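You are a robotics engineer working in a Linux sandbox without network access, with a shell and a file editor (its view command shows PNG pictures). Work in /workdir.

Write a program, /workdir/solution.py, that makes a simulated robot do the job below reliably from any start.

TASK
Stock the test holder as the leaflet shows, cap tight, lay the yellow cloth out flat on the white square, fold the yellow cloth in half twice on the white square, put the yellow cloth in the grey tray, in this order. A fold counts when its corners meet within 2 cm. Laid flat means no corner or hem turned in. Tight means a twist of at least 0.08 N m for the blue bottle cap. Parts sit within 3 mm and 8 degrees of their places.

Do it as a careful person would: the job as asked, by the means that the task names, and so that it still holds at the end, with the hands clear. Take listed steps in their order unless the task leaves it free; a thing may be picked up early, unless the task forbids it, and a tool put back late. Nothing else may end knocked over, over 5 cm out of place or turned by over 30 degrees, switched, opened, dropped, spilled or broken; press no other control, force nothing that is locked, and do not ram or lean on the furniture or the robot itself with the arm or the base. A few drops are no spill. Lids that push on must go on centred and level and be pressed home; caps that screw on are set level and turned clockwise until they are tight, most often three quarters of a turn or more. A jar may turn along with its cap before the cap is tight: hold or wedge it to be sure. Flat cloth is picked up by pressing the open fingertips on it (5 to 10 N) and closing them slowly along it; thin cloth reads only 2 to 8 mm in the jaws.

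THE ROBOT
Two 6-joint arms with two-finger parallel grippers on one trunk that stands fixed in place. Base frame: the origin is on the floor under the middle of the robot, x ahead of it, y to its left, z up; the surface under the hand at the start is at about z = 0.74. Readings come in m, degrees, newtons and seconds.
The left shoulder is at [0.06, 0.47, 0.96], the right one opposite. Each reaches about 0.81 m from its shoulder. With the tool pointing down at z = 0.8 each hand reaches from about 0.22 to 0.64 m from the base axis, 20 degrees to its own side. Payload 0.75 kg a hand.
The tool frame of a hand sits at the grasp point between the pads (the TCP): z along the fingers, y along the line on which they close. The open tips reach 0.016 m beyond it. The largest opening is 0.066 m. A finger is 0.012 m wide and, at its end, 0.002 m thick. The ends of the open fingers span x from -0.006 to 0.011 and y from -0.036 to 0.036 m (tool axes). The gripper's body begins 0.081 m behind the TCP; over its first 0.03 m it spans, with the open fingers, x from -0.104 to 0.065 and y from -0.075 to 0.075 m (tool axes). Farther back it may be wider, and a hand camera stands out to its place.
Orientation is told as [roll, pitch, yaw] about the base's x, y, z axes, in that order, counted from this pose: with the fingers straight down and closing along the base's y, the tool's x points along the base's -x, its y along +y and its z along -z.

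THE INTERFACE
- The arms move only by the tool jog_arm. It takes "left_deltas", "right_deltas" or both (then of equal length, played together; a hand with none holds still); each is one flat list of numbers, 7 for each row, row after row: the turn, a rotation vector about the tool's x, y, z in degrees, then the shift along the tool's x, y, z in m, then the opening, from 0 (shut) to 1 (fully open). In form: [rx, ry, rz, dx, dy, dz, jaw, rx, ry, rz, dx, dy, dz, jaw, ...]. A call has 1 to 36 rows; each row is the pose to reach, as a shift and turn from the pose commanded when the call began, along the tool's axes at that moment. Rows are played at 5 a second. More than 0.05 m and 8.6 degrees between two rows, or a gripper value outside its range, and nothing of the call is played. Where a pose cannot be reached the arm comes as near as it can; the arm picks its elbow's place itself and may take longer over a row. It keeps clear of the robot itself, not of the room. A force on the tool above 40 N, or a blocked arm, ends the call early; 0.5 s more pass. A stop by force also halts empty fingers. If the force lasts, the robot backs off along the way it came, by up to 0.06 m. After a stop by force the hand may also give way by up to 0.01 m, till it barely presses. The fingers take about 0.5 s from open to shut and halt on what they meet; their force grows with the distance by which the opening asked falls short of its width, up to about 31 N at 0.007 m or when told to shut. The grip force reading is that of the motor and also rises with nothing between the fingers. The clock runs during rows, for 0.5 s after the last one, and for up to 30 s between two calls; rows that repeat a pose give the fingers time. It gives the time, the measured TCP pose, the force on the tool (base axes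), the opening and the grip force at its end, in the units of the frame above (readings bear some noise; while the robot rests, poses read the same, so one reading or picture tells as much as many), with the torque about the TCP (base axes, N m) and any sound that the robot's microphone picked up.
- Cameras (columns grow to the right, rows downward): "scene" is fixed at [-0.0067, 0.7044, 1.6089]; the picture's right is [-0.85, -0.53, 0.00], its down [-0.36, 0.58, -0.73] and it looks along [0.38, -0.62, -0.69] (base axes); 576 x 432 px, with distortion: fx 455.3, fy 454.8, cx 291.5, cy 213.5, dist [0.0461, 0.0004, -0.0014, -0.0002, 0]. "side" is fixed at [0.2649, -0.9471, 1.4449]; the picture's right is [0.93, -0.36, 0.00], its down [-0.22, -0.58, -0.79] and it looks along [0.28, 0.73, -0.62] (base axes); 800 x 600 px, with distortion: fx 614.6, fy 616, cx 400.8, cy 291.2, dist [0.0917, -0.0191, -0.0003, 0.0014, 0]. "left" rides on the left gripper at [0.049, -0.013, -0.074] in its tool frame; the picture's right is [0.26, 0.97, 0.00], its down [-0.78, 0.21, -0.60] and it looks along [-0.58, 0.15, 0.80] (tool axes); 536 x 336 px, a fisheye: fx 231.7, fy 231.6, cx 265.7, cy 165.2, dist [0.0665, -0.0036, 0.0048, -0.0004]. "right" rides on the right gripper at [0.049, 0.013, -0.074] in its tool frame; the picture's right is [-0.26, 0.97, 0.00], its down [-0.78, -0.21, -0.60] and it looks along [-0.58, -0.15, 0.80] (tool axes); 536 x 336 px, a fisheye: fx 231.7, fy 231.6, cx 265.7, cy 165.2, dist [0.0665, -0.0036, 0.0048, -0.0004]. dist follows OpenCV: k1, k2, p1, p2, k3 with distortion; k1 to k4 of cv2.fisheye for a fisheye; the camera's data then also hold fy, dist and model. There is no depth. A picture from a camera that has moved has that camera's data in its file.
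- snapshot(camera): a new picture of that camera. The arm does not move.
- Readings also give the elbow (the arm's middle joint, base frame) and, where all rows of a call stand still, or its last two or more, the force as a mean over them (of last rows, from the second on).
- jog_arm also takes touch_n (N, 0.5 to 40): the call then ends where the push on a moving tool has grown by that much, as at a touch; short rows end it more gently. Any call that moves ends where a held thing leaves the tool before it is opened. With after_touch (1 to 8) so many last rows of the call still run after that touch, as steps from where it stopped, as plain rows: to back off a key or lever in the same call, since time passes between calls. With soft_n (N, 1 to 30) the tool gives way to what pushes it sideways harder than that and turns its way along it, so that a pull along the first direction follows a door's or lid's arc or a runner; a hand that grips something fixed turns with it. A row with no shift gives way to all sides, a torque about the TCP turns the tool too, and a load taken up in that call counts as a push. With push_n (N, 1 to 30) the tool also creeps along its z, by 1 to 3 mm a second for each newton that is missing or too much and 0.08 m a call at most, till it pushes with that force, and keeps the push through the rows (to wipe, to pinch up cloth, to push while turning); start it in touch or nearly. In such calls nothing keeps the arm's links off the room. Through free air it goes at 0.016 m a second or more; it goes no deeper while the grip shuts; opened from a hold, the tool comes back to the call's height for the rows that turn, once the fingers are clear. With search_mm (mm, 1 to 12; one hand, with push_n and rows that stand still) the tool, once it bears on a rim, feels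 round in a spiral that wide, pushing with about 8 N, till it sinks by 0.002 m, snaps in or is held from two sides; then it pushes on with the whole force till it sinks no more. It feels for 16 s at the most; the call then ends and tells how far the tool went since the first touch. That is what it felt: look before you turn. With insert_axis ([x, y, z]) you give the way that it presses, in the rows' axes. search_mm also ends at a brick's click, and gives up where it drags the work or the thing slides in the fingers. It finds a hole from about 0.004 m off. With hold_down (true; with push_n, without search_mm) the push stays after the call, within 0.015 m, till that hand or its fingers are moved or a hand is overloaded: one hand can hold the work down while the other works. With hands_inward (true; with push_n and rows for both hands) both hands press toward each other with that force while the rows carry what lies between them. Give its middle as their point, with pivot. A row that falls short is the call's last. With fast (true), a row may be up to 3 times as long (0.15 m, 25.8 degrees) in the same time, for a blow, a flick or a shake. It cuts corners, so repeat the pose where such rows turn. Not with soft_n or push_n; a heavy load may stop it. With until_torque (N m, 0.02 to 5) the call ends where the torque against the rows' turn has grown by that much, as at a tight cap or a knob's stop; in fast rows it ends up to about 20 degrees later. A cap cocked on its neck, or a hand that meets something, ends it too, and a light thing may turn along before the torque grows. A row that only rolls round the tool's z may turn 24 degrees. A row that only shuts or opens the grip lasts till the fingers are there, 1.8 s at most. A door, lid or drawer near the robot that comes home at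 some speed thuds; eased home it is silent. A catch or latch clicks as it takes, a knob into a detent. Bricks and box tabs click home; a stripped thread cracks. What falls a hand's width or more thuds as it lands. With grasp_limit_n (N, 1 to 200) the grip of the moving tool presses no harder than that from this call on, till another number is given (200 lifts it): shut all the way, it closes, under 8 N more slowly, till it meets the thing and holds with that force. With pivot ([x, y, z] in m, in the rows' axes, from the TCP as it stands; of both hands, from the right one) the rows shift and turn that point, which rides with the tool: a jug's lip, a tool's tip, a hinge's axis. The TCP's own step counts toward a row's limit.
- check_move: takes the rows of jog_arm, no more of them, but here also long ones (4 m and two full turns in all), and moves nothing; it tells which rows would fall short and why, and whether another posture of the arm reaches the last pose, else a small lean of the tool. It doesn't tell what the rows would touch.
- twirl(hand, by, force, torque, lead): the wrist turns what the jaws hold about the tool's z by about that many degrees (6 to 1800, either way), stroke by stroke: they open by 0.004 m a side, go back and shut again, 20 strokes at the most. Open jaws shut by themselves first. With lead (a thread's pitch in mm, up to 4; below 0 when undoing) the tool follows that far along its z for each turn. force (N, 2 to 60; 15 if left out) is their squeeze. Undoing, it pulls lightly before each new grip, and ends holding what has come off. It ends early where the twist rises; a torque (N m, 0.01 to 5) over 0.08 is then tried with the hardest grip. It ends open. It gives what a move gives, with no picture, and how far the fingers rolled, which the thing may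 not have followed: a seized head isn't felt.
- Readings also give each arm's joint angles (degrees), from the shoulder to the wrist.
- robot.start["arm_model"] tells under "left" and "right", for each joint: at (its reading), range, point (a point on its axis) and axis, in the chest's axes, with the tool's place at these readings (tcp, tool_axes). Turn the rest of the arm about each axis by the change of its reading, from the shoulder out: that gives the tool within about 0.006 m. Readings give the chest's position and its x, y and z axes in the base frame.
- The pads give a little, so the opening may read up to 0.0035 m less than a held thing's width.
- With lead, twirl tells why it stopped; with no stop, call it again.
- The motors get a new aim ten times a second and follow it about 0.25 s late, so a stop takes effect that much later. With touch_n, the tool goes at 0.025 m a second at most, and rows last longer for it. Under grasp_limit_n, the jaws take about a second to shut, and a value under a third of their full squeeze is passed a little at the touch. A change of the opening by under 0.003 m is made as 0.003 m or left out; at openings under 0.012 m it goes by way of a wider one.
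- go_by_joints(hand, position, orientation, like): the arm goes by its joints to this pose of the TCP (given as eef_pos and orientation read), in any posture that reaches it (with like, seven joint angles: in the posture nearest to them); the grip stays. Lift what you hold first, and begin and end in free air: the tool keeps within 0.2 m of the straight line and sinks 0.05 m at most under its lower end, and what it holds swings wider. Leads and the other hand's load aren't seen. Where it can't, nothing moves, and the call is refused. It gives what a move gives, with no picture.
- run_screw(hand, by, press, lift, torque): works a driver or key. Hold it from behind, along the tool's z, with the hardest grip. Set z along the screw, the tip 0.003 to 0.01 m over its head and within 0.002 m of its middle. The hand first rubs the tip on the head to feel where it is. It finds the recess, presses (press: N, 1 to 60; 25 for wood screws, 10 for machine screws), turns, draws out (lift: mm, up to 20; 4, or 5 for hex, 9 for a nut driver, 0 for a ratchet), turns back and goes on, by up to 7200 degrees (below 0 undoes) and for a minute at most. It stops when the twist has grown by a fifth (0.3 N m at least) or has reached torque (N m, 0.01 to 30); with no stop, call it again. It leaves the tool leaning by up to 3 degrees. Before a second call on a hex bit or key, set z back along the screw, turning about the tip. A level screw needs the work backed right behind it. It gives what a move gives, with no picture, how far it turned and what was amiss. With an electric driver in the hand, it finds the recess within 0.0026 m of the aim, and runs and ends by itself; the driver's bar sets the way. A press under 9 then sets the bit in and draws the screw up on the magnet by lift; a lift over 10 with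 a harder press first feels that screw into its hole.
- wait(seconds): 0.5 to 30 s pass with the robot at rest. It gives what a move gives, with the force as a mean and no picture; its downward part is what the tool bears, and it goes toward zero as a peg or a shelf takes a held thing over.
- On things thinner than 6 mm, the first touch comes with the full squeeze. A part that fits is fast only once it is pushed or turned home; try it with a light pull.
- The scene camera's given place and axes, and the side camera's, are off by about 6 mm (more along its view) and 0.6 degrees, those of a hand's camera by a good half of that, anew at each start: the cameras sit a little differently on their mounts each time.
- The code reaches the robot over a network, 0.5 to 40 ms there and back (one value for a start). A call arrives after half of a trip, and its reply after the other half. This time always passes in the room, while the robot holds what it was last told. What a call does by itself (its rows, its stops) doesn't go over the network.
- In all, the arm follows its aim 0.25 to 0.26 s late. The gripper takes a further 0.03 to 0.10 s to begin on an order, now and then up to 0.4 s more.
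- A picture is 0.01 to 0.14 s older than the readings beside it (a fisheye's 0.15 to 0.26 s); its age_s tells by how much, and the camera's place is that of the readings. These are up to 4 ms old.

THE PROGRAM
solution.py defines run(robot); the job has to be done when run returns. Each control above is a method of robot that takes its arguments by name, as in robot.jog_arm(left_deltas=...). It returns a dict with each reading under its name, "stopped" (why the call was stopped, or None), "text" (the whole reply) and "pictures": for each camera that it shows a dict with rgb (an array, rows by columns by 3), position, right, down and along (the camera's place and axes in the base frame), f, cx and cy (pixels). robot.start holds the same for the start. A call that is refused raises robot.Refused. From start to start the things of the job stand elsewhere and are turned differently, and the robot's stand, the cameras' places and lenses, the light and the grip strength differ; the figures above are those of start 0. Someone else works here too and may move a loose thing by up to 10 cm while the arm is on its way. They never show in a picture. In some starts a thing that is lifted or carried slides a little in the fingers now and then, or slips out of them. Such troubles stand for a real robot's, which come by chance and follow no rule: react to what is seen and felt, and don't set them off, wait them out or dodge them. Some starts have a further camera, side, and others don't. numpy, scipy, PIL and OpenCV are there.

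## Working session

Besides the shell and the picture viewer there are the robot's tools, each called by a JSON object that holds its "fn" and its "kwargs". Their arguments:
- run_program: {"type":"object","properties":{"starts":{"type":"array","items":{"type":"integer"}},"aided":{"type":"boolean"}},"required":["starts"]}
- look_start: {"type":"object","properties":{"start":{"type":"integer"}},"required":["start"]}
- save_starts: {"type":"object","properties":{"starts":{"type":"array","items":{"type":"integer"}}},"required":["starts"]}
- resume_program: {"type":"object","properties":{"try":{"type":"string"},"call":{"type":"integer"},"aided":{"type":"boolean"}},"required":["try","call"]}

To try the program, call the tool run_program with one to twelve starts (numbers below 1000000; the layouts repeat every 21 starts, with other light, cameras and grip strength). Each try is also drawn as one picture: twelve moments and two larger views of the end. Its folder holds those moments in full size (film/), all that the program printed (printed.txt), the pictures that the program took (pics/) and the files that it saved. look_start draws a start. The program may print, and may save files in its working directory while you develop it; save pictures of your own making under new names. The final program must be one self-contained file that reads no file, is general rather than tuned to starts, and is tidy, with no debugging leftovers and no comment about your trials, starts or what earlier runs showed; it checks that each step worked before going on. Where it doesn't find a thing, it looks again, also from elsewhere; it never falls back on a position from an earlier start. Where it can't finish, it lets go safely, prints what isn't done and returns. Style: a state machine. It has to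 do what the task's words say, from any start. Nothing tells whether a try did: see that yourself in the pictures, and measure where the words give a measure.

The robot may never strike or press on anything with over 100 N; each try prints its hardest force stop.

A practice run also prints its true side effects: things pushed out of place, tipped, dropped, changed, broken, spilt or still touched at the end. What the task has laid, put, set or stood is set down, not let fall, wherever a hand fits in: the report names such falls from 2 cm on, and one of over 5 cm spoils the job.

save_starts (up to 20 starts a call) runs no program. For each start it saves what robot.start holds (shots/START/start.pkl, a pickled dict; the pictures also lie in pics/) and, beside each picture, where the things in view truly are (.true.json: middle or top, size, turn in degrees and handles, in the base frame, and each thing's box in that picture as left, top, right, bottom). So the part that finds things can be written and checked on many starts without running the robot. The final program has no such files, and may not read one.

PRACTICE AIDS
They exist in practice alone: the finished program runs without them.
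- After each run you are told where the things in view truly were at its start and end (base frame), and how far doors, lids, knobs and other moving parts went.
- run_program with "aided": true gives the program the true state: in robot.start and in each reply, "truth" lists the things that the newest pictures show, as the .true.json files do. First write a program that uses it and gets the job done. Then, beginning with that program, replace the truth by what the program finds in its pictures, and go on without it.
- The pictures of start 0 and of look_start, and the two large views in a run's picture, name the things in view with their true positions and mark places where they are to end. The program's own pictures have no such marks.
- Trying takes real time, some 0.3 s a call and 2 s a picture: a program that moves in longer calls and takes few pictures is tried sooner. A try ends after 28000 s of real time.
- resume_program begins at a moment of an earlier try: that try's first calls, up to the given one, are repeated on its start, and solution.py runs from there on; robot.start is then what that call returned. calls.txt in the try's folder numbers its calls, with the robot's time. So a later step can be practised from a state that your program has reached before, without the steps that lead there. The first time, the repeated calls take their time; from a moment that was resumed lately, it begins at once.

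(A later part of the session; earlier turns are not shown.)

```bash
cd /workdir && cat src/i_cloth.py
```

```text
# ---------------------------------------------------------------- seeing the cloth

CLOTH_GRID = Grid([0.18, -0.72], [0.76, 0.54], 0.002)
CLOTH_SIDE = 0.25


def flat(heading):
    return toward(heading)[:2]


class Tip:
    """A pointed place of the cloth's outline, and how much it differs from a corner that lies flat."""

    def __init__(self, point, inward, oddness):
        self.point, self.inward, self.oddness = point, inward, oddness


class Outline:
    """The cloth as seen from above."""

    def __init__(self, views, z):
        grid = CLOTH_GRID
        yellow, seen = np.ones(grid.shape, np.float32), np.zeros(grid.shape, bool)
        for view in views:
            sees, rgb = grid.look(view, z)
            yellow[sees] = np.minimum(yellow[sees], likeness("cloth", rgb))
            seen |= sees
        patches, count = ndimage.label(ndimage.binary_opening((yellow > 0.5) & seen, np.ones((3, 3))))
        sizes = np.bincount(patches.ravel())[1:]
        if not count or sizes.max() * grid.cell ** 2 < 0.003:
            raise Moved("the cloth is not to be seen")
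        self.mask = ndimage.binary_fill_holes(ndimage.binary_closing(patches == 1 + sizes.argmax(), iterations=2))
        self.whole = seen[ndimage.binary_dilation(self.mask, iterations=2)].mean() > 0.998
        self.measure()

    def measure(self):
        grid = CLOTH_GRID
        self.share, self.centre = self.mask.sum() * (grid.cell / CLOTH_SIDE) ** 2, grid.xy[self.mask].mean(0)
        self.inside = (ndimage.distance_transform_edt(self.mask) - ndimage.distance_transform_edt(~self.mask)) * grid.cell
        border = max(cv2.findContours(self.mask.astype(np.uint8), cv2.RETR_EXTERNAL, cv2.CHAIN_APPROX_NONE)[0], key=len)
        self.border = border[:, 0] * grid.cell + grid.low
        self.box = cv2.boxPoints(cv2.minAreaRect(self.border.astype(np.float32))).astype(float)
        self.sides = norm(self.box[1:3] - self.box[:2]) + grid.cell
        self.gaps = norm(self.box[:, None] - self.border).min(1)
        self.tips = self.find_tips()

    def depth_at(self, X):
        return CLOTH_GRID.read(self.inside + 1, X) - 1

    def reach(self, point, heading):
        """How far the cloth goes on from a point."""
        steps = np.arange(0.0, 0.4, 0.001)
        return steps[np.argmax(self.depth_at(point + steps[:, None] * flat(heading)) < 0)]

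    def axis_near(self, heading):
        """The heading along a side of the cloth that comes nearest to a given one."""
        return heading + wrap(4 * (heading_of(self.box[1] - self.box[0]) - heading)) / 4

    def widths(self, heading):
        """The cloth's length along a heading, near its one side, in the middle and near its other side."""
        spots = [self.centre + flat(heading + side) * max(self.reach(self.centre, heading + side) - 0.025, 0) * abs(side) / 90
                 for side in (90, 0, -90)]
        return np.array([self.reach(spot, heading) + self.reach(spot, heading + 180) for spot in spots])

    def midway(self, point, heading):
        """The middle of the cloth on a line through a point."""
        return point + flat(heading) * (self.reach(point, heading) - self.reach(point, heading + 180)) / 2

    def find_tips(self):
        lengths = np.r_[0, np.cumsum(norm(np.diff(self.border, axis=0)))]
        border = np.stack([np.interp(np.arange(0, lengths[-1], 0.002), lengths, column) for column in self.border.T], 1)
        smooth, angles = ndimage.gaussian_filter1d(border, 1.0, axis=0, mode="wrap"), []
        for reach in (26, 13):
            back, ahead = (unit(np.roll(smooth, k, 0) - smooth) for k in (reach, -reach))
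            inward = unit(back + ahead)
            angles.append(np.where(self.depth_at(smooth + 0.008 * inward) > 0.002,
                                   np.degrees(np.arccos(np.clip(np.sum(back * ahead, 1), -1, 1))), 180))
        sharpest = (angles[1] == ndimage.minimum_filter1d(angles[1], 25, mode="wrap")) & (angles[1] < 150)
        return [Tip(border[k], inward[k], (abs(angles[0][k] - 93) + abs(angles[1][k] - 96)) / 40) for k in np.flatnonzero(sharpest)]

    def spot_near(self, point, closing, opening):
        """The place nearest to a point where both fingertips, closing along a heading, come down on cloth."""
        spots = CLOTH_GRID.xy[self.mask]
        spots = spots[norm(spots - point) < 0.08]
        half = flat(closing) * opening / 2
        good = np.minimum(self.depth_at(spots + half), self.depth_at(spots - half)) > 0.009
        return spots[good][np.argmin(norm(spots[good] - point))] if good.any() else None

    def hems(self, tried):
        """Pairs of tips that may be the ends of one hem, with a cost for each, the likeliest first.
        Tips at the places that have been tried count as less likely."""
        pairs = []
        for first, second in itertools.combinations(self.tips, 2):
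            span = second.point - first.point
            across = (self.border - first.point) @ unit([-span[1], span[0]])
            beyond = min(across.max(), -across.min())
            length = (norm(span) - CLOTH_SIDE) / (0.02 if norm(span) > CLOTH_SIDE else 0.1 - 0.08 * self.share)
            again = sum(norm(tip.point - xy) < 0.06 for tip in (first, second) for xy in tried)
            if norm(span) > 0.12:
                pairs.append((min(first.oddness, 2) + min(second.oddness, 2) + abs(length) + beyond / 0.02 + 1.2 * again, first, second))
        return sorted(pairs, key=lambda pair: pair[0])


# ---------------------------------------------------------------- handling the cloth

class Pinch:
    """Where a hand takes the cloth; its fingers close across the heading. `inward` leads to more of the cloth."""

    def __init__(self, hands, arm, spot, heading, inward):
        self.arm, self.spot, self.heading, self.inward = arm, spot, heading, at_height(unit(inward), 0.0)
        self.cost, self.pose = hands.pose(arm, hands.point(spot), heading, level=True)
        if self.pose and hands.place.clearance([self.pose], hands.OPENING, cloth=False)[0] < 0.004:
            self.cost, self.pose = np.inf, None


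class Hands:
    """Handles cloth, with one hand or with both side by side."""

    OPENING, PUSH, THINNEST = 0.046, 4.0, 0.001
    TIP, TIP_WIDTH = np.array([0.004, 0.0, 0.016]), 0.0085

    def __init__(self, place):
        self.place = place

    def point(self, xy, height=0.0):
        return at_height(xy, self.place.bench + height)

    def pose(self, arm, tip, heading, level):
        """The cost and the pose that bring the fingertips to a point, closing across a heading, at one height if `level`."""
        best, way = (np.inf, None), heading if level else arm.heading_to(tip)
        steepest = 52 + 32 * ramp(tip[2] - self.place.bench, 0.03, 0.12)
        for lean in np.arange(-40 if level else 0, steepest + 1, 2):
            R = tool_axes(way, lean, heading - way)
            if R[2, 0] > np.sin(np.radians(steepest - 11)) and steepest < 70:
                continue
            p = tip - R @ self.TIP + UP * abs(R[2, 0]) * self.TIP_WIDTH / 2
            q = arm.joints_for(p, R)
            cost = np.inf if q is None else arm.strain(q) + (lean / 45) ** 2 + 0.2 - 0.9 * R[:, 2] @ toward(arm.heading_to(tip))
            if cost < best[0]:
                best = cost, (p, R)
        return best

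    def tip(self, arm):
        p, R = arm.pose
        return p + R @ self.TIP

    def pinches(self, arm, outline, point, heading):
        """The ways to pinch the cloth near a point, the best first; it is best with the given heading."""
        ways = []
        for change in (0, 22, -22, 45, -45, 68, -68, 90):
            spot = outline.spot_near(point, heading + change + 90, self.OPENING)
            for flip in (0, 180) if spot is not None else ():
                ways.append(Pinch(self, arm, spot, heading + change + flip, spot - point))
                ways[-1].cost += abs(change) / 25 + (norm(spot - point) - self.OPENING / 2 - 0.01) / 0.02
        return sorted((pinch for pinch in ways if pinch.pose), key=lambda pinch: pinch.cost)

    def approach(self, poses, opening):
        """Take each hand to a pose, whichever has to go first."""
        for attempt in range(4):
            try:
                for arm in list(poses)[::(-1) ** attempt]:
                    self.place.travel(arm, poses[arm], opening=opening)
                return
            except Blocked:
                if attempt == 3:
                    raise
                if attempt > 0:
                    self.place.park_both()

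    def lead(self, ways, **options):
        """Lead the hands through their poses, and on to the last even if the cloth slips."""
        while not move(ways, **options):
            for arm in ways:
                arm.check_stop()
            arm, way = next(iter(ways.items()))
            nearest = int(np.argmin([norm(p - arm.pose[0]) for p, _ in way]))
            note("lead stopped", arm.reply["stopped"][8:40], [(a.opening, a.squeeze) for a in ways])
            ways = {arm: way[nearest:] for arm, way in ways.items()}

    def shift(self, poses, vector, **options):
        self.lead({arm: [(p + vector, R)] for arm, (p, R) in poses.items()}, **options)

    def nip(self, poses, opening):
        """Press the open fingertips on the cloth, close them slowly along it and lift them a little."""
        self.shift(poses, UP * 0.003, step=0.015)
        pushes = {arm: [arm.command_to_push(arm.joints_for(*pose, margin=-9.0), -UP * self.PUSH)] for arm, pose in poses.items()}
        play(pushes)
        before = [((arm.pose[0] - poses[arm][0]) * 1e3).round().astype(int).tolist() for arm in poses]
        while not play({arm: push * (1 + int(max(arm.opening for arm in poses) / 0.004)) for arm, push in pushes.items()}, 0.0):
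            for arm in poses:
                arm.check_stop()
                arm.jaw = arm.opening / arm.MAX_OPENING
        shut = [((arm.pose[0] - poses[arm][0]) * 1e3).round().astype(int).tolist() for arm in poses]
        self.shift(poses, UP * 0.012, step=0.006, rest=2)
        note("took", opening, before, shut, [(arm.hand[0], arm.opening) for arm in poses])

    def take(self, pinches, retry):
        """Pinch the cloth up with each hand; one that comes up empty may try again with a wider span."""
        poses = {pinch.arm: pinch.pose for pinch in pinches}
        if len(poses) == 1:
            self.place.park(self.place.other(*poses))
        self.approach({arm: (p + UP * 0.06, R) for arm, (p, R) in poses.items()}, self.OPENING)
        self.nip(poses, self.OPENING)
        for pinch in pinches if retry else ():
            arm, (p, R) = pinch.arm, pinch.pose
            if arm.opening < self.THINNEST and arm.joints_for(p + pinch.inward * 0.01, R) is not None:
                arm.move([(p + UP * 0.03, R)])
                arm.grip(self.OPENING + 0.012)
                self.nip({arm: (p + pinch.inward * 0.01, R)}, self.OPENING + 0.012)
        if min(arm.opening for arm in poses) < self.THINNEST:
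            self.open_out(poses)
            raise Moved("the fingers did not get hold of the cloth")

    def open_out(self, poses, ends=None):
        """Open the fingertips lightly pressed down, which flattens what they pinched; they may glide on meanwhile."""
        def at(share, *heights):
            return {arm: [(p + UP * height, R) for height in heights for p, R in [between(pose, (ends or poses)[arm], share)]]
                    for arm, pose in poses.items()}

        self.lead(at(0.0, -0.006), step=0.005)
        self.lead(at(0.15, -0.006), step=0.012, opening=0.014)
        self.lead(at(0.55, -0.006), step=0.006, rest=0 if ends else 4, opening=self.OPENING + 0.003)
        if ends:
            self.lead(at(1.0, -0.006), step=0.008)
        self.lead(at(0.9, 0.015, 0.06), step=0.02)

    def stretch(self):
        """Draw the hands apart until the cloth between them is taut. Gives their distance."""
        left, right = arms = self.place.arms
        poses, span = [arm.pose for arm in arms], self.tip(left) - self.tip(right)
        for more in np.arange(0.016, 0.33 - norm(span), 0.016):
            self.lead({arm: [(p + unit(span) * more * share, R)] for arm, (p, R), share in zip(arms, poses, (0.5, -0.5))})
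            short = norm(span) + more - norm(self.tip(left) - self.tip(right))
            if short > 0.011 or min(left.opening, right.opening) < self.THINNEST:
                break
        note("stretch", round(norm(span), 3), round(norm(self.tip(left) - self.tip(right)), 3), left.opening, right.opening)
        return norm(self.tip(left) - self.tip(right))

    def look(self, centre, z=0.003):
        """The cloth's outline, seen from both sides if it can be."""
        place, views, stands = self.place, [], {}
        for arm in place.arms:
            side = np.sign(arm.chain.shoulder[1])
            way = np.array([centre[0] - 0.08, centre[1] + 0.19 * side, 0.0]) - at_height(arm.chain.shoulder, 0.0)
            if norm(way) < 0.66:
                stands[arm] = at_height(arm.chain.shoulder + unit(way) * np.clip(norm(way), 0.28, 0.52), place.bench + 0.28)
            else:
                place.park(arm)
        for lean in (8, 32):
            self.approach({arm: (p, tool_axes(heading_of(centre - p[:2]) - 12 * np.sign(arm.chain.shoulder[1]), lean))
                           for arm, p in stands.items()}, Arm.MAX_OPENING)
            views += [place.look(arm) for arm in stands]
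        self.views = views
        return Outline(views, place.bench + z)


class Course:
    """A way to take the cloth with one hand or two, carry it, and lay it down so that it trails behind them.

    A station is the point between the hands, its height, and the share of the turn that they have made.
    """

    def __init__(self, hands, pinches, turn):
        self.hands, self.pinches, self.turn = hands, pinches, turn
        self.here = np.mean([pinch.spot for pinch in pinches], 0)
        self.width = 2 * norm(pinches[0].spot - self.here)
        self.cost = sum(pinch.cost for pinch in pinches) + abs(turn) / 100

    def ways(self, stations, width):
        """Each hand's poses at some stations, and the cost of the worst of them."""
        hands, ways, worst = self.hands, {pinch.arm: [] for pinch in self.pinches}, 0.0
        for (xy, height, share), pinch in itertools.product(stations, self.pinches):
            aside = about("z", self.turn * share) @ at_height(unit(pinch.spot - self.here), 0.0) * width / 2
            cost, pose = hands.pose(pinch.arm, hands.point(xy, height) + aside, pinch.heading + self.turn * share, height < 0.035)
            if pose is None:
                return None, np.inf
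            ways[pinch.arm].append(pose)
            worst = max(worst, cost)
        return ways, worst

    def works(self, ways, starts):
        """Whether the hands can go through their poses, clear of things and of each other."""
        if not ways or min(self.hands.place.clearance(way, self.hands.OPENING, cloth=False).min() for way in ways.values()) < 0.002:
            return False
        counts = np.max([arm.rows_needed(way, 0.05, starts[arm]) for arm, way in ways.items()], axis=0)
        paths = [arm.path_through(way, counts, starts[arm]) for arm, way in ways.items()]
        if any(path is None for path in paths):
            return False
        return len(ways) == 1 or min(Arm.gap_to(*ways, *pair) for pair in zip(*paths)) > 0.015

    def rate(self, stations, width=None):
        """Add the cost of going through some stations; it is endless where that cannot be done."""
        ways, cost = self.ways([(self.here, 0.001, 0.0)] + stations, width or self.width) if self.cost < np.inf else (None, 0)
        self.cost += cost if self.works(ways, {pinch.arm: pinch.pose for pinch in self.pinches}) else np.inf

    def follow(self, stations, width, step):
        self.hands.lead(self.ways(stations, width)[0], step=step)
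        if min(pinch.arm.opening for pinch in self.pinches) < self.hands.THINNEST:
            note("slipped")

    def poses_at(self, station, width):
        return {arm: way[0] for arm, way in self.ways([station], width)[0].items()}

    @staticmethod
    def best(courses, what, most=4):
        """The cheapest of the first few courses that can be run."""
        usable = list(itertools.islice((course for course in courses if course.cost < np.inf), most))
        if not usable:
            raise Failed(f"the hands find no way to {what}")
        return min(usable, key=lambda course: course.cost)


class Draw(Course):
    """Draws the cloth by its edge along a heading to a point. The strip beyond the fingers hangs down, so they
    stay above it, land with a step back, and open as they glide on: then it is not turned under."""

    GLIDE, BACK_STEP = 0.065, 0.012

    def landing(self, edge, heading, aside=0.0):
        self.way = flat(heading)
        self.end = edge - self.way * (self.hands.OPENING / 2 + 0.004)
        self.touch = self.end - self.way * self.GLIDE - [0.0, aside]
        return [(self.touch + self.way * self.BACK_STEP, 0.032, 1.0), (self.touch, 0.003, 1.0)]

    def glide_end(self):
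        return [(self.end, 0.0, 1.0)]

    def let_go(self, width):
        self.hands.open_out(self.poses_at((self.touch, 0.0, 1.0), width), self.poses_at(*self.glide_end(), width))


class Tow(Draw):
    """Draws the cloth over the bench by one tip, which also pulls it out to its length."""

    def __init__(self, hands, pinch, end):
        heading = heading_of(end - pinch.spot)
        super().__init__(hands, [pinch], np.clip(wrap(heading + 180 - heading_of(pinch.inward)), -45, 45))
        landing = self.landing(end, heading)
        run = self.touch - self.here
        self.stations = [(self.here, 0.04, 0.0), (self.here + 0.45 * run, np.clip(norm(run) / 2, 0.04, 0.1), 0.5)] + landing
        self.rate(self.stations + self.glide_end())

    @classmethod
    def plan(cls, hands, outline, goal, tried):
        way, options = unit(goal - outline.centre), []
        for arm, tip in itertools.product(hands.place.arms, outline.tips):
            end = goal + way * 0.15
            end = end - flat(arm.heading_to(end)) * max(arm.distance_to(end) - 0.66, 0)
            gain = min((tip.point - outline.centre) @ way, 0.1) + 0.5 * (end - goal) @ way
            cost = 0.3 * tip.oddness - gain / 0.02 + 2 * sum(norm(tip.point - xy) < 0.04 for xy in tried)
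            if arm.distance_to(tip.point) < 0.74 and (end - tip.point) @ way > 0.06:
                options += [(cost + pinch.cost, pinch, end) for pinch in hands.pinches(arm, outline, tip.point, heading_of(tip.inward) + 90)[:4]]
        return cls.best((cls(hands, pinch, end) for _, pinch, end in sorted(options, key=lambda option: option[0])), "get at the cloth", 1)

    def run(self):
        self.hands.take(self.pinches, retry=True)
        self.follow(self.stations, 0.0, 0.03)
        self.let_go(0.0)


class Lay(Draw):
    """Lifts the cloth by two tips, stretches it between the hands, and lays it down round a point."""

    HEIGHT = 0.27

    def __init__(self, hands, outline, pinches, middle):
        span = pinches[0].spot - pinches[1].spot
        super().__init__(hands, pinches, wrap(90 - heading_of(span)))
        heading = 180 if (outline.centre - self.here) @ flat(-self.turn) > 0 else 0
        aloft = np.array([middle[0] - 0.02, min(middle[1], 0.2)])
        self.rise = [(self.here, 0.05, 0.0), (0.7 * self.here + 0.3 * aloft, 0.16, 0.3), (aloft, self.HEIGHT - 0.02, 1.0)]
        for run, aside in ((0.26, 0.0), (0.24, 0.0), (0.23, 0.005), (0.22, 0.01), (0.21, 0.015)):
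            landing = self.landing(middle + flat(heading) * CLOTH_SIDE / 2, heading, aside)
            start = self.touch - self.way * run - [0.0, 2 * aside]
            start[0] = np.clip(start[0], 0.26, 0.61)
            self.fall = [(start, self.HEIGHT, 1.0), (start + self.way * 0.015, 0.205, 1.0)] + landing
            if self.ways(self.fall + [(self.touch + [0.0, 0.003], 0.0, 1.0)], max(self.width, 0.2))[0]:
                break
        self.rate(self.rise + self.fall + self.glide_end(), max(self.width, 0.2))

    @classmethod
    def plan(cls, hands, outline, tips, middle):
        options = []
        for ends in (tips, tips[::-1]):
            along = heading_of(ends[0].point - ends[1].point)
            if abs(wrap(90 - along)) < 125:
                options += itertools.product(*(hands.pinches(arm, outline, tip.point, along)[:5] for arm, tip in zip(hands.place.arms, ends)))
        options = [pair for pair in sorted(options, key=lambda pair: pair[0].cost + pair[1].cost)
                   if Arm.gap_to(*hands.place.arms, *(pinch.arm.joints_for(*pinch.pose) for pinch in pair)) > 0.02]
        return cls.best((cls(hands, outline, pair, middle) for pair in options[:10]), "lay the cloth down", 1)

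    def run(self):
        hands = self.hands
        hands.take(self.pinches, retry=True)
        self.follow(self.rise, self.width, 0.035)
        width = hands.stretch() + 0.002
        if not self.works(self.ways(self.fall + self.glide_end(), width)[0], {arm: arm.pose for arm in hands.place.arms}):
            width = max(self.width, 0.2)
        self.follow(self.fall[:-1], width, 0.028)
        self.follow(self.fall[-1:], width, 0.01)
        self.let_go(width)


class Fold(Course):
    """Lifts the cloth along its middle, so that its halves hang together, and lays them down along a heading."""

    def __init__(self, hands, pinches, turn, heading, edge):
        super().__init__(hands, pinches, turn)
        self.way, hang = flat(heading), CLOTH_SIDE / 2 - hands.OPENING / 2
        self.end = edge - self.way * hands.OPENING / 2
        start = self.end - self.way * (hang + 0.06)
        self.rise = [(self.here, 0.03, 0.0), (self.here, hang + 0.02, 0.0), (start, hang + 0.03, 1.0)]
        self.fall = [(self.end - self.way * 0.02, 0.024, 1.0), (self.end, 0.01, 1.0)]
        self.leave = [(self.end + self.way * ahead, height, 1.0) for ahead, height in ((0.01, 0.01), (0.028, 0.01), (0.028, 0.06))]
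        self.rate(self.rise + self.fall + self.leave)

    @classmethod
    def first(cls, hands, outline, middle):
        """Both hands take the ends of the fold line; the fold comes to lie toward the robot."""
        along, choices = outline.axis_near(0), []
        for arm, side in zip(hands.place.arms, (along + 90, along - 90)):
            spot = outline.midway(outline.centre + flat(side) * (outline.reach(outline.centre, side) - 0.025), along)
            spot = spot + flat(side) * (min(outline.reach(spot + flat(along) * hands.OPENING * half, side) for half in (0.5, -0.5)) - 0.013)
            choices.append([Pinch(hands, arm, spot, side + change + flip, -flat(side)) for change in (0, 8, -8, 16, -16) for flip in (0, 180)])
            for pinch in choices[-1]:
                pinch.cost += abs(wrap(2 * (pinch.heading - side))) / 24
        pairs = sorted(itertools.product(*choices), key=lambda pair: pair[0].cost + pair[1].cost)
        edge = middle - [CLOTH_SIDE / 2 - 0.005, 0.0]
        return cls.best((cls(hands, pair, -along, 180, edge) for pair in pairs[:12]), "fold the cloth", 2)

    @classmethod
    def second(cls, hands, outline, middle, inset):
        """One hand takes both layers, at some distance from the first fold; the new fold comes to lie to the right."""
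        along = outline.axis_near(90)
        spot = outline.midway(outline.centre, along)
        spot = spot + flat(along + 90) * (outline.reach(spot, along + 90) - inset)
        edge = np.array([spot[0], middle[1] - CLOTH_SIDE / 2 + 0.005])
        pinches = [Pinch(hands, arm, spot, along + side, flat(along - 90)) for arm in hands.place.arms for side in (90, -90)]
        return cls.best((cls(hands, [pinch], 90 - along, -90, edge) for pinch in pinches), "fold the cloth again")

    def run(self):
        hands = self.hands
        hands.take(self.pinches, retry=False)
        self.follow(self.rise, self.width + 0.004, 0.02)
        debug(hands, "hang")
        self.follow(self.fall, self.width + 0.004, 0.018)
        hands.lead(self.ways(self.leave[:1], self.width + 0.004)[0], opening=0.02)
        hands.lead(self.ways(self.leave[1:], self.width + 0.004)[0], step=0.012)


class Stow(Course):
    """Takes the folded cloth where its layers hang together, and lays it into the tray."""

    def __init__(self, hands, pinch, centre, length, heading):
        super().__init__(hands, [pinch], wrap(heading + 180 - heading_of(pinch.inward)))
        tray, ahead = hands.place.tray.origin[:2], norm(centre - pinch.spot)
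        hang, end = ahead + length / 2, tray + flat(heading) * (ahead + 0.003)
        start = end - flat(heading) * (hang + 0.006)
        self.carry = [(self.here, 0.03, 0.0), (self.here + 0.5 * (centre - self.here), hang * 0.7, 0.0),
                      (centre + [0.0, -0.05], hang + 0.07, 0.2), (start, hang + 0.07, 1.0)]
        self.fall = [(start, hang + 0.012, 1.0), (end - flat(heading) * 0.02, 0.034, 1.0), (end, 0.012, 1.0), (end, Tray.FLOOR + 0.003, 1.0)]
        self.rate(self.carry + self.fall)

    @classmethod
    def plan(cls, hands, outline, mode):
        along, options = outline.axis_near(0), []
        if mode == "corner":
            point = min(outline.box, key=lambda corner: corner @ flat(along + 45))
            inward, length = along + 45, norm(outline.sides)
        else:
            point = outline.centre + flat(along - 90) * outline.reach(outline.centre, along - 90)
            inward, length = along + 90, outline.sides.mean()
        steps = point + np.arange(0.0, 0.07, 0.001)[:, None] * flat(inward)
        half = flat(inward + 90) * hands.OPENING / 2
        spot = steps[np.argmax(np.minimum(outline.depth_at(steps + half), outline.depth_at(steps - half)) > 0.012)]
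        yaw = heading_of(hands.place.tray.axes[:, 0]) + inward - along
        for arm, change, flip in itertools.product(hands.place.arms, (0, -15, 15), (0, 180)):
            pinch = Pinch(hands, arm, spot, inward + change + flip, flat(inward))
            pinch.cost += abs(change) / 15
            options += [(pinch, yaw + quarter) for quarter in (0, 90, 180, 270) if pinch.pose and arm.distance_to(hands.place.tray.origin) < 0.62]
        options.sort(key=lambda option: option[0].cost + abs(wrap(option[1] + 180 - inward)) / 100)
        return cls.best((cls(hands, pinch, outline.box.mean(0), length, heading) for pinch, heading in options), "reach the tray")

    def run(self):
        self.hands.take(self.pinches, retry=False)
        self.follow(self.carry, 0.0, 0.025)
        debug(self.hands, "hang")
        self.follow(self.fall[:-1], 0.0, 0.018)
        self.hands.open_out(self.poses_at(self.fall[-1], 0.0))
```

```bash
cd /workdir && cat exp/cl0.py exp/c1.py exp/rec.py exp/ses.py tools/mock.py tools/dev.py tools/build.py
```

```text
def note(*a): print('    ',*a)
def ctruth(rb):
    c=thing(rb,'yellow cloth')
    return (c['lies_open'],c['top_z'],(np.array(c['own_corners'])*1e3).round().astype(int).tolist()) if c else None
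def see(rb,H,c,z=0.003):
    rb.tag='cloth'; O=H.look(c,z)
    if not O.whole: O=H.look(O.centre,z)
    rb.tag=''; a=O.axis_near(0)
    print(len(rb.log),H.place.arms[0].reply['t'],'area',round(O.share,2),O.whole,O.centre,round(a),(O.widths(a)*1e3).round(),(O.widths(a+90)*1e3).round(),'gaps',(O.gaps*1e3).round(),'\n    true',ctruth(rb))
    g=CLOTH_GRID; tot=np.zeros(g.shape+(3,)); w=np.zeros(g.shape)
    for v in H.views:
        seen,rgb=g.look(v,H.place.bench+.003); k=(0.3/norm(at_height(g.xy[seen],.74)-v.t))**8; tot[seen]+=rgb*k[:,None]; w[seen]+=k
    H.shot=dict(im=np.clip(tot/(w[...,None]+1e-9),0,255).astype(np.uint8),border=O.border,tips=[(t.point,t.oddness) for t in O.tips],centre=O.centre,area=O.share,true=thing(rb,'yellow cloth'),call=len(rb.log),marks=[],mask=O.mask)
    SHOTS.append(H.shot); pickle.dump(SHOTS,open('shots.pkl','wb'))
    return O
SHOTS=[]
def clear_all(W):
    W.loose=[b for b in W.loose if b.middle[1]<-0.17 or b.middle[0]>0.66]; W.heap=W.heap*0
def debug(H,label=''):
    rb=H.place.robot; rb.tag=label; rb.snapshot(camera='side' if 'side' in rb.start['pictures'] else 'scene'); rb.tag=''; print('   ',label,len(rb.log),ctruth(rb))
def mark(H,C):
    print('  ',type(C).__name__,round(C.cost,1),[(p.arm.hand[0],p.spot,round(wrap(p.heading))) for p in C.pinches],'turn',round(C.turn),'way',getattr(C,'way',''))
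    H.shot['marks']+=[(p.spot,p.heading) for p in C.pinches]; pickle.dump(SHOTS,open('shots.pkl','wb')); return C
def is_flat(O):
    a=O.axis_near(0); w=np.r_[O.widths(a),O.widths(a+90)]
    return w.min()>0.238 and w.max()<0.268 and O.gaps.max()<0.016
def aim_of(H):
    W=H.place; sq=W.square.origin[:2]; R=W.arms[1]
    for s in np.linspace(0,1,5):
        m=sq-s*np.array([0.02,0.022])
        if H.pose(R,H.point(m-[0,0.1]),90,True)[1]: break
    return m
def spread_step(H,O,home,aim,tried):
    best=None
    for cost,a,b in O.hems(tried)[:5]:
        if best and cost>best[0]-1 or cost>7: break
        for goal in [aim]*int(cost<2.2 and O.share>0.7)+[home]:
            try: L=Lay.plan(H,O,(a,b),goal)
            except Failed: print('   no lay',round(cost,1),a.point,b.point,goal); continue
            total=cost+L.cost*0.4-(goal is aim)*0.5
            if not best or total<best[0]: best=total,L,goal,cost
            break
    if best and (norm(O.centre-home)<0.13 or O.share>0.6): print('   hem cost',round(best[3],1)); return best[1],best[2]
    return Tow.plan(H,O,home,tried),home
def cloth_job(rb,W,c,inset,mode,most=7):
    H=Hands(W); sq=W.square.origin[:2]; aim=aim_of(H); home=np.array([min(sq[0],0.45),min(sq[1]-0.05,0.04)]); tried=[]
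    print('aim',aim,'home',home,inset,mode); O=see(rb,H,c)
    for k in range(most):
        if is_flat(O) and np.abs(O.centre-aim).max()<0.02: break
        nxt=O.centre
        try:
            C,goal=spread_step(H,O,home,aim,tried); tried+=[p.spot for p in C.pinches]; mark(H,C).run(); nxt=goal; tried=[H.tip(p.arm)[:2] for p in C.pinches]
        except Failed as e: print('FAILED',repr(e))
        O=see(rb,H,nxt)
    for plan,nxt in ((lambda:Fold.first(H,O,aim),aim-[0.06,0]),(lambda:Fold.second(H,O,aim,inset),aim-0.06),(lambda:Stow.plan(H,O,mode),W.tray.origin[:2])):
        for k in range(3):
            try: mark(H,plan()).run(); break
            except Moved as e: print('FAILED',repr(e)); O=see(rb,H,O.centre)
        O=see(rb,H,nxt)
def main(rb):
    W=session(rb); c=np.mean(BENCH_GRID.xy[W.heap>0.005],0); clear_all(W)
    st=int(re.search(r'start(\d+)',os.getcwd()).group(1)); k=[5,26,47,68,9,30].index(st) if st in (5,26,47,68,9,30) else st
    cloth_job(rb,W,c,[0.06,0.04,0.02][k%3],['corner','edge'][k%2],6)
import pickle, traceback
np.set_printoptions(precision=3,suppress=True,linewidth=190)
class Rec:
    """dev only: records all calls"""
    def __init__(s,robot):
        s._r=robot; s.start=robot.start; s.Refused=robot.Refused; s.log=[]; s.tag=''; s.truth=robot.start.get('truth')
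    def __getattr__(s,name):
        f=getattr(s._r,name)
        def call(**kw):
            try: r=f(**kw)
            except s.Refused as e:
                s.log.append((name,kw,{'refused':str(e)},s.tag)); raise
            q=dict(r); q['pictures']={c:{k:(cv2.imencode('.png',v)[1] if k=='rgb' else v) for k,v in p.items()} for c,p in r.get('pictures',{}).items()}
            if name!='snapshot' and not q['pictures']: q.pop('truth',None)
            if r.get('truth'): s.truth=r['truth']
            s.log.append((name,kw,q,s.tag)); return r
        return call
    def save(s): pickle.dump((s.start,s.log),open('log.pkl','wb'))
def run(robot):
    rb=Rec(robot)
    try: main(rb)
    except Exception: traceback.print_exc(file=__import__('sys').stdout)
    finally: rb.save()
import os,re,sys,time
def session(rb):
    """dev: a workplace, surveyed or taken from the cache"""
    sys.stdout=open('out.txt','w',buffering=1)
    st=int(re.search(r'start(\d+)',os.getcwd()).group(1)); f=f'/workdir/cal/w{st}.pkl'
    if os.path.exists(f):
        c=pickle.load(open(f,'rb')); rb.start=c['start']; W=Workplace(rb); W.estimate.x,W.estimate.cov=c['x'],c['cov']; W.calibrated=True
        for a in W.arms: a.offsets=W.estimate[a.hand+' joints']
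        W.bench,W.clutter,W.heap=c['bench'],c['clutter'],c['heap']
        W.holder,W.tray,W.square=[k(*v) for k,v in zip((Holder,Tray,Square),c['fix'])]
        W.loose=[Body({s.name:s for s in GRIP_HEIGHT}[n],f_,a_) for n,f_,a_ in c['loose']]
        r=rb.wait(seconds=0.5)
        for a in W.arms: a.read(r,astray=True); a.jaw=float(np.clip(a.opening/0.066,0,1)) if a.squeeze<3 else 0.0
    else:
        W=Workplace(rb); rb.tag='survey'; W.survey(W.look_round()); rb.tag=''
        s=dict(rb.start)
        pickle.dump(dict(start=s,x=W.estimate.x,cov=W.estimate.cov,bench=W.bench,clutter=W.clutter,heap=W.heap,fix=[(k.origin,k.axes) for k in (W.holder,W.tray,W.square)],loose=[(b.shape.name,b.foot,b.axis) for b in W.loose]),open(f,'wb'))
    print('start',st,'bench',round(W.bench,4),[(b.shape.name,b.middle.round(3).tolist()) for b in W.loose])
    return W
def thing(rb,name):
    r=[t for t in rb.truth or [] if t['name']==name]
    return r[0] if r else None
NAMES={'bottle':'cleaner bottle','loupe':'black loupe','cap':'blue bottle cap','cell':'green test cell','brush':'orange brush'}
def true_of(rb,b):
    r=[t for t in rb.truth or [] if t['name']==NAMES[b.shape.name]]
    if not r: return None
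    t=min(r,key=lambda t:norm(t['centre']-b.middle)); return t['centre'],t['tilt'],t['yaw'],t['foot_top_z']
def show(a,label=''):
    r=a.reply; p,R=a.pose
    print('  ',label,'t',r['t'],'p',(p*1e3).round(1),'F',a.force.round(1),'open',a.opening,'gf',a.squeeze,r['stopped'] or '')
"""dry run of solution.py on a kinematic mock: mock.py start [shots spec ...]"""
import sys,os,pickle,copy,types,numpy as np,cv2
sys.path.insert(0,'/workdir'); import lib; from lib import *
class Refused(Exception): pass
class Mock:
    Refused=Refused
    def __init__(s,st,masks):
        c=pickle.load(open(f'/workdir/cal/w{st}.pkl','rb')); s.start=c['start']; s.bench=c['bench']; s.t=0; s.masks=masks; s.k=0; s.shut=False
        s.E=Estimate(); s.A={h:Arm(s,h) for h in HANDS}; s.C={h:Camera(s.A[h],s.start['pictures'][h],s.E) for h in HANDS}; s.E.x=c['x'][:24].copy()
        for h in HANDS: s.A[h].offsets=s.E[h+' joints']
        s.cmd={h:s.A[h].q.copy() for h in HANDS}; s.jaw={h:1.0 for h in HANDS}; s.mingap=1
    def reply(s):
        r=dict(t=round(s.t,1),stopped=None,text='',pictures={})
        for h,a in s.A.items():
            q=s.cmd[h]+a.lag(s.cmd[h],0); p,R=a.chain.pose(q+a.offsets); low=s.bench-(p+R@[0.004,0,0.016])[2]
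            if low>0: q=a.joints_for(p+UP*low,R,margin=-20)
            a.q=q; p,R=a.chain.pose(q); r.update({h+'_eef_pos':p,h+'_orientation':to_angles(R),h+'_joint angles':np.insert(np.degrees(q),2,0),h+'_opening':max(s.jaw[h]*.066,.002),h+'_gripper_force':20*(s.jaw[h]==0),h+'_wrist_force':[0,0,0],h+'_torque':[0,0,0]})
        return r
    def ik(s,h,p,R):
        q=s.A[h].chain.posture(p,R); assert q is not None,('unreachable',h,p); return q
    def jog_arm(s,**kw):
        for h in HANDS:
            if h+'_deltas' in kw:
                d=np.reshape(kw[h+'_deltas'],(-1,7)); assert len(d)<=36; e=np.diff(np.vstack([np.zeros(7),d]),axis=0); assert norm(e[:,3:6]).max()<=0.05,e
                p,R=s.A[h].chain.pose(s.cmd[h]); s.cmd[h]=s.ik(h,p+R@d[-1,3:6],R@rotation(np.radians(d[-1,:3])))
                if s.jaw[h]==0 and d[-1,6]>0: s.shut=True
                s.jaw[h]=d[-1,6]
        s.t+=0.5+0.2*len(d); r=s.reply(); s.mingap=min(s.mingap,Arm.gap_to(*s.A.values(),*[a.q for a in s.A.values()])); return r
    def go_by_joints(s,hand,position,orientation,like): s.cmd[hand]=s.ik(hand,np.array(position),from_angles(orientation)); s.t+=2; return s.reply()
    def wait(s,seconds): s.t+=seconds; return s.reply()
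    def snapshot(s,camera):
        r=s.reply()
        if s.shut: s.k=min(s.k+1,len(s.masks)-1); s.shut=False
        if camera in HANDS:
            a,c=s.A[camera],s.C[camera]; p,R=a.chain.pose(a.q); pic=dict(s.start['pictures'][camera]); M=R@c.told[0]
            pic.update(position=p+R@c.told[1],right=M[:,0],down=M[:,1],along=M[:,2]); v=View(c,pic)
            rays=v.rays(np.stack(np.meshgrid(np.arange(536),np.arange(336)),-1)); X=v.t+rays*((s.bench-v.t[2])/np.minimum(rays[...,2:],-1e-3))
            m=CLOTH_GRID.read(s.masks[s.k],X)[...,None]; pic['rgb']=(m*[200,165,35]+(1-m)*[72,128,92]).astype(np.uint8); r['pictures']={camera:pic}
        return r
def rect(c,w,h,yaw=0):
    o=(at_height(CLOTH_GRID.xy-c,0)@about('z',yaw))[...,:2]; return (np.abs(o)<[w/2,h/2]).all(-1)
def shots(run): return [np.pad(x["mask"],((CLOTH_GRID.shape[0]-len(x["mask"]),0),(0,0))) for x in pickle.load(open(f"/workdir/runs/{run}/shots.pkl","rb"))]
if __name__=='__main__':
    st=int(sys.argv[1]); masks=eval(sys.argv[2]); d=f'/tmp/mock/start{st}'; os.makedirs(d,exist_ok=True); os.chdir(d)
    m=types.ModuleType('sol'); sys.modules['sol']=m; exec(compile(open('/workdir/solution.py').read(),'solution.py','exec'),m.__dict__)
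    rb=Mock(st,masks); out=sys.stdout; m.run(rb); sys.stdout=out; print(open('out.txt').read().replace('\n    true None','')); print('min gap',rb.mingap)
import sys,pickle,types,re,time; sys.path.insert(0,'/workdir'); sys.path.insert(0,'/workdir/tools')
from lib import *
from mont import mont
np.set_printoptions(precision=2,suppress=True,linewidth=190)
def base(s):
    rb=types.SimpleNamespace(start=s); A={h:Arm(rb,h) for h in HANDS}; E=Estimate()
    return A,E,{h:Camera(A[h],s['pictures'][h],E) for h in HANDS}
def load(run):
    s,log=pickle.load(open(f'/workdir/runs/{run}/log.pkl','rb'))
    for n,kw,r,tag in log:
        for p in r.get('pictures',{}).values(): p['rgb']=cv2.imdecode(p['rgb'],1)
    return s,log
def views_of(log,A,C):
    V=[]
    for k,(n,kw,r,tag) in enumerate(log):
        if 't' in r:
            for a in A.values(): a.read(r)
        if n=='snapshot' and kw['camera'] in HANDS:
            c=kw['camera']; v=View(C[c],r['pictures'][c]); v.name=c
            v.tag=tag; v.k=k+1; v.truth=r.get('truth'); V.append(v)
    return V
def start_of(run): return int(re.search(r'start(\d+)',run).group(1))
def cal_views(run):
    s,log=load(run); c=pickle.load(open(f'/workdir/cal/{"w" if int(run[:3])>11 else ""}{start_of(run)}.pkl','rb'))
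    A,E,C=base(c['start']); E.x,E.cov=c['x'][:24],c['cov'][:24,:24]
    for h in HANDS: A[h].offsets=E[h+' joints']
    return c['start'],A,E,C,views_of(log,A,C)
def crop(v,X,half=0.05,size=300):
    c=v.pixels(X); r=half/norm(np.array(X)-v.t)*v.lens.focal[0]; s=size/2/r
    Mx=np.array([[-s,0,size/2+s*c[0]],[0,-s,size/2+s*c[1]]])
    return cv2.warpAffine(v.rgb[...,::-1],Mx,(size,size),flags=cv2.INTER_CUBIC),lambda uv:-np.asarray(uv)*s+Mx[:,2]
def dots(im,uv,col=(0,0,255),r=1):
    for u in np.reshape(uv,(-1,2)): cv2.circle(im,(int(u[0]*8),int(u[1]*8)),r*8,col,-1,cv2.LINE_AA,3)
SH={'cleaner bottle':BOTTLE,'black loupe':LOUPE,'blue bottle cap':CAP,'green test cell':CELL,'orange brush':BRUSH}
def true_body(t):
    sh=SH[t['name']]; ax=UP if t['tilt']<45 else toward(t['yaw']+90)
    return Body(sh,np.array(t['centre'])-ax*max(t['size'][2],sh.length)/2,ax)

def workplace(run):
    """a Workplace from the cache, without a robot"""
    st=run if isinstance(run,int) else start_of(run); c=pickle.load(open(f'/workdir/cal/w{st}.pkl','rb'))
    W=Workplace(types.SimpleNamespace(start=c['start'])); W.estimate.x,W.estimate.cov=c['x'],c['cov']; W.calibrated=True
    for a in W.arms: a.offsets=W.estimate[a.hand+' joints']
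    W.bench,W.clutter,W.heap=c['bench'],c['clutter'],c['heap']
    W.holder,W.tray,W.square=[k(*v) for k,v in zip((Holder,Tray,Square),c['fix'])]
    W.loose=[Body({s.name:s for s in GRIP_HEIGHT}[n],f_,a_) for n,f_,a_ in c['loose']]
    return W
import sys,glob
parts=sorted(glob.glob('/workdir/src/[a-y]_*.py'))
txt=''.join(open(p).read() for p in parts)
open('/workdir/lib.py','w').write(txt)
if len(sys.argv)>1:
    txt+='\n'+''.join(open(a).read() for a in sys.argv[1:])
    compile(txt,'solution.py','exec')
    open('/workdir/solution.py','w').write(txt)
```

```bash
cd /workdir && cat src/e_scene.py
```

```text
# ---------------------------------------------------------------- finding things on the bench

class Grid:
    """A patch of the bench, seen from above, in square cells."""

    def __init__(self, low, high, cell):
        self.low, self.cell = np.array(low[:2], float), cell
        self.xy = np.stack(np.meshgrid(*(np.arange(low[k], high[k], cell) for k in (0, 1))), -1)
        self.shape = self.xy.shape[:2]

    def read(self, values, X):
        return sample(values.astype(np.float32), (np.asarray(X)[..., :2] - self.low) / self.cell)

    def look(self, view, z):
        """Which cells, raised to a height, a view sees, and their colours."""
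        X = at_height(self.xy, z).astype(np.float32)
        uv = view.pixels(X)
        seen = view.sees(X, uv)
        return seen, view.colours(uv[seen])

    def vote(self, views, z, *colours):
        """For each colour, the share of the views that show it at each cell; near views count more."""
        total, weights = np.zeros((len(colours),) + self.shape, np.float32), np.zeros(self.shape, np.float32)
        for view in views:
            seen, rgb = self.look(view, z)
            weight = np.minimum(0.3 / norm(at_height(self.xy[seen], z) - view.t), 1.0) ** 3
            weights[seen] += weight
            for layer, colour in zip(total, colours):
                layer[seen] += weight * likeness(colour, rgb)
        return total / (weights + 0.15)

    def peaks(self, values, least, apart, most):
        tops = (values >= least) & (values == ndimage.maximum_filter(values, int(apart / self.cell) * 2 + 1))
        cells = np.argwhere(tops)[np.argsort(-values[tops])[:most]]
        return [tuple(cell) for cell in cells]

    def match(self, values, pattern, reach, yaws, most):
        """Places and yaws, best first, at which a pattern (a function of its own x and y) suits a map."""
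        steps = np.arange(-int(reach / self.cell), int(reach / self.cell) + 1) * self.cell
        around = at_height(np.stack(np.meshgrid(steps, steps), -1), 0.0)
        scores = []
        for yaw in yaws:
            own = around @ about("z", yaw)
            kernel = pattern(np.abs(own[..., 0]), np.abs(own[..., 1])).astype(np.float32)
            kernel /= np.where(kernel > 0, (kernel > 0).sum(), (kernel < 0).sum())
            scores.append(cv2.filter2D(values, -1, kernel, borderType=cv2.BORDER_CONSTANT))
        return [(self.xy[cell], yaws[np.argmax([score[cell] for score in scores])])
                for cell in self.peaks(np.max(scores, 0), 0.25, 0.02, most)]


BENCH_GRID = Grid([0.24, -0.78], [0.80, 0.52], 0.003)


def nearest_views(views, point, count=7):
    return sorted((view for view in views if view.sees(point)), key=lambda view: norm(view.t - point))[:count]


class Fixture:
    """A flat thing on the bench: its origin at the bench's height, and its axes."""

    def __init__(self, origin, axes):
        self.origin, self.axes = np.array(origin, float), axes

    def moved(self, p, R):
        return type(self)(p + R @ self.origin, R @ self.axes)

    def place(self, own):
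        return self.origin + np.asarray(own) @ self.axes.T

    def own(self, X):
        return (X - self.origin) @ self.axes

    def border(self, half_x, half_y, z):
        """Points along the sides of a rectangle round the origin, and the sides' directions."""
        corners = np.array([[-half_x, -half_y, z], [half_x, -half_y, z], [half_x, half_y, z], [-half_x, half_y, z]])
        sides, share = np.roll(corners, -1, 0) - corners, np.linspace(0.08, 0.92, 16)
        points = corners[:, None] + sides[:, None] * share[:, None]
        return self.place(points.reshape(-1, 3)), np.repeat(unit(sides), len(share), 0) @ self.axes.T

    def fit(self, views, freedoms, others=(), **options):
        p, R, met = fit_motion(views, lambda view, p, R: self.moved(p, R).lines(view, others), self.origin, freedoms, **options)
        return self.moved(p, R), met

    @classmethod
    def find(cls, views, whiteness, z, grid=BENCH_GRID):
        """The best fitting one in some views, or None."""
        freedoms = shifts(*np.diag([0.01, 0.01, 0.005])) + turns(UP * 5)
        found = [cls(at_height(xy, z), about("z", yaw + flip)).fit(nearest_views(views, at_height(xy, z)), freedoms,
                                                                    reaches=(0.01, 0.007, 0.004, 0.002, 0.001))
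                 for xy, yaw in grid.match(whiteness, cls.pattern, cls.REACH, cls.YAWS, 3) for flip in cls.FLIPS]
        best, met = max(found, key=lambda pair: pair[1], default=(None, 0.0))
        return best if met > 0.4 else None


class Square(Fixture):
    """The white square of tape."""

    HALF, TAPE = 0.15, 0.01
    REACH, YAWS, FLIPS = 0.24, range(-45, 45, 5), [0]

    @classmethod
    def pattern(cls, x, y):
        off = np.abs(np.maximum(x, y) - cls.HALF)
        return (off < 0.005) * 1.0 - ((off > 0.015) & (off < 0.025))

    def lines(self, view, others):
        points, tangents = self.border(self.HALF, self.HALF, 0.0)
        seen = view.sees(points)
        return [(points[seen], tangents[seen], self.TAPE)]


class Tray(Fixture):
    """The grey tray."""

    HALF, WALL, HEIGHT, FLOOR = 0.0875, 0.004, 0.022, 0.003
    REACH, YAWS, FLIPS = 0.15, range(-45, 45, 5), [0]

    @classmethod
    def pattern(cls, x, y):
        out = np.maximum(x, y) - cls.HALF
        return (out < 0) * 1.0 - ((out > 0.003) & (out < 0.015))

    def lines(self, view, others):
        points, tangents = self.border(self.HALF - self.WALL / 2, self.HALF - self.WALL / 2, self.HEIGHT)
        seen = view.sees(points)
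        return [(points[seen], tangents[seen], self.WALL)]

    def distance(self, X):
        x, y, z = np.moveaxis(self.own(X), -1, 0)
        off = np.abs(np.maximum(np.abs(x), np.abs(y)) - self.HALF + self.WALL / 2) - self.WALL / 2
        return np.maximum(off, z - self.HEIGHT)


class Holder(Fixture):
    """The test holder: a plate with a socket for each part (x, y, the rim's middle radius and height, in mm)."""

    HALF_X, HALF_Y, PLATE, WALL = 0.038, 0.08, 0.006, 0.003
    REACH, YAWS, FLIPS = 0.11, range(-90, 90, 6), [0, 180]
    SOCKETS = [(BOTTLE, 6.7, 52.0, 19.5, 28), (LOUPE, 12.4, 3.8, 16.5, 18), (BRUSH, -23.8, 4.2, 7.5, 34),
               (CELL, -16.0, -29.9, 9.5, 26), (CELL, 15.9, -46.2, 9.5, 26), (CELL, -16.1, -63.9, 9.5, 26)]
    TUBES = [Shape("socket", [(0, 0, None), (0, r + 1.5, None), (h, r + 1.5, None), (h, 0)]) for *_, r, h in SOCKETS]

    @classmethod
    def pattern(cls, x, y):
        out = np.maximum(x - cls.HALF_X, y - cls.HALF_Y)
        return (out < 0) * 1.0 - ((out > 0.004) & (out < 0.016))

    @property
    def tubes(self):
        return [Body(tube, self.place([x / 1000, y / 1000, 0.0])) for tube, (_, x, y, _, _) in zip(self.TUBES, self.SOCKETS)]

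    def seat(self, number):
        """The part of a socket as it sits there."""
        return Body(self.SOCKETS[number][0], self.tubes[number].at(self.PLATE))

    def lines(self, view, others):
        tubes, groups = self.tubes, []
        for tube in tubes:
            ring = circle(int(12 + 2000 * tube.shape.radius))
            points = tube.at(tube.shape.length) + ring * (tube.shape.radius - self.WALL / 2)
            seen = in_sight(view, points, [other for other in tubes if other is not tube] + list(others))
            groups.append((points[seen], np.cross(UP, ring[seen])))
        return [(np.vstack([g[0] for g in groups]), np.vstack([g[1] for g in groups]), self.WALL)]

    def distance(self, X):
        x, y, z = np.moveaxis(self.own(X), -1, 0)
        return np.maximum.reduce([np.abs(x) - self.HALF_X, np.abs(y) - self.HALF_Y, z - self.PLATE])


def resting(shape, xy, z, axis):
    """A part that stands or lies on a surface, with its middle over a point."""
    lift = shape.length / 2 if abs(axis[2]) > 0.5 else shape.radius
    return Body(shape, at_height(xy, z + lift) - np.asarray(axis) * shape.length / 2, axis)


def colour_fit(views, bodies, floor=None, hiders=()):
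    """For several poses of one shape: how well the pictures show its colours there and, given the height
    of the bench, bare bench round it."""
    points, normals, colours = bodies[0].shape.skin()
    frames, feet = np.array([frame_around(body.axis) for body in bodies]), np.array([body.foot for body in bodies])
    points, normals = points @ frames.swapaxes(1, 2) + feet[:, None], normals @ frames.swapaxes(1, 2)
    if floor is not None:
        ends = np.array([[body.at(0.0), body.at(body.shape.length)] for body in bodies])
        ring = circle(12)
        end = ends[np.arange(len(ends))[:, None], np.argmax(ring @ ends.swapaxes(1, 2), 2)]
        points = np.hstack([points, at_height(end + ring * (bodies[0].shape.radius + 0.007), floor)])
        normals = np.hstack([normals, np.broadcast_to(ring * 0.9 + UP * 0.1, (len(bodies), 12, 3))])
        colours = np.r_[colours, ["bench"] * 12]
    names = sorted(set(colours))
    agree, weights = np.zeros((2, len(names), len(bodies)))
    for view in views:
        uv = view.pixels(points)
        seen = in_sight(view, points.reshape(-1, 3), hiders).reshape(uv.shape[:2]) if hiders else view.sees(points, uv)
        weight = seen * ramp(np.sum(normals * unit(view.t - points), -1), 0.15, 0.8)
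        rgb = view.colours(uv)
        for k, name in enumerate(names):
            mine = colours == name
            agree[k] += np.sum(weight[:, mine] * likeness(name, rgb[:, mine]), 1)
            weights[k] += np.sum(weight[:, mine], 1)
    shares = (agree + 0.3) / (weights + 0.5)
    return np.exp(np.log(0.05 + 0.95 * shares).mean(0))


def settle(views, body, others=(), wide=0.004):
    """A resting part fitted to the pictures, and how well its edges agree."""
    freedoms = shifts(*np.diag([wide, wide, 0.0015 if len(views) > 2 else 0.0002])) + turns(UP * 6)
    return fit_body(views, body, body.middle, freedoms, others)


def best_pose(views, shape, xy, colour, bench):
    """The resting pose of a part that best explains a spot of one of its colours, and a score for it."""
    points, _, colours = shape.skin()
    marks = points[colours == colour, 2] - shape.length / 2
    nudges = 0.004 * np.array(list(itertools.product((-1, 0, 1), (-1, 0, 1), [0])))
    results = [(0.0, None)]
    for axes in ([UP], [-UP], circle(24)):
        poses = [resting(shape, at_height(xy, 0.0) - axis * mark + nudge, bench, axis) for axis in axes
                 for mark in np.linspace(marks.min(), marks.max(), 3) for nudge in (nudges[4:5] if len(axes) > 1 else nudges)]
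        scores = colour_fit(views, poses, bench)
        if scores.max() > 0.3:
            best = poses[np.argmax(scores)]
            if len(axes) > 1:
                poses = [resting(shape, best.middle + best.axis * slide + nudge * 0.6, bench, about("z", turn) @ best.axis)
                         for slide in np.linspace(-0.25, 0.25, 9) * shape.length for turn in (-6, 0, 6) for nudge in nudges[::2]]
                best = poses[np.argmax(colour_fit(views, poses, bench))]
            clearest = sorted(views, key=lambda view: -colour_fit([view], [best], bench)[0])[:4]
            body, met = settle(clearest, best)
            results.append((met * colour_fit(clearest, [body], bench)[0], body))
    return max(results, key=lambda pair: pair[0])


def find_parts(views, bench, taken, grid=BENCH_GRID):
    """All loose parts in some views, standing either way up or lying, outside the cells that other things take."""
    keys = {BOTTLE: ("blue", (0.033, 0.02)), CAP: ("blue", (0.012,)), LOUPE: ("black", (0.012,)),
            BRUSH: ("orange", (0.006,)), CELL: ("yellow", (0.045, 0.008))}
    found = []
    for shape, (colour, heights) in keys.items():
        for height in heights:
            share = grid.vote(views, bench + height, colour)[0]
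            size = shape.radius / grid.cell
            blob = cv2.GaussianBlur(share, None, 0.5 * size) - 1.4 * cv2.GaussianBlur(share, None, 3 * size)
            for cell in grid.peaks(blob * ~taken, 0.1, 0.015, 8):
                near = nearest_views(views, at_height(grid.xy[cell], bench + height), 6)
                if len(near) >= 2:
                    found.append(best_pose(near, shape, grid.xy[cell], colour, bench))
    parts = []
    for score, body in sorted(found, key=lambda pair: -pair[0]):
        if score > 0.35 and sum(part.shape is body.shape for part in parts) < (3 if body.shape is CELL else 1):
            if all(part.distance(body.middle) > 0.002 for part in parts):
                parts.append(body)
    return parts


def skyline(views, bench, grid=BENCH_GRID):
    """How high things may stand in each cell: no view sees bare bench through them."""
    heights, solid = np.zeros(grid.shape), np.ones(grid.shape, bool)
    for height in np.r_[0.004:0.06:0.008, 0.06:0.16:0.016]:
        X = at_height(grid.xy[solid], bench + height)
        through, seen = np.zeros((2, len(X)))
        for view in views:
            uv = view.pixels(X)
            sees = view.sees(X, uv)
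            seen += sees
            through += sees * likeness("bench", view.colours(uv))
        solid[solid] = (through < 0.9) & (seen >= 2)
        heights[solid] = height + 0.004
    return heights
```

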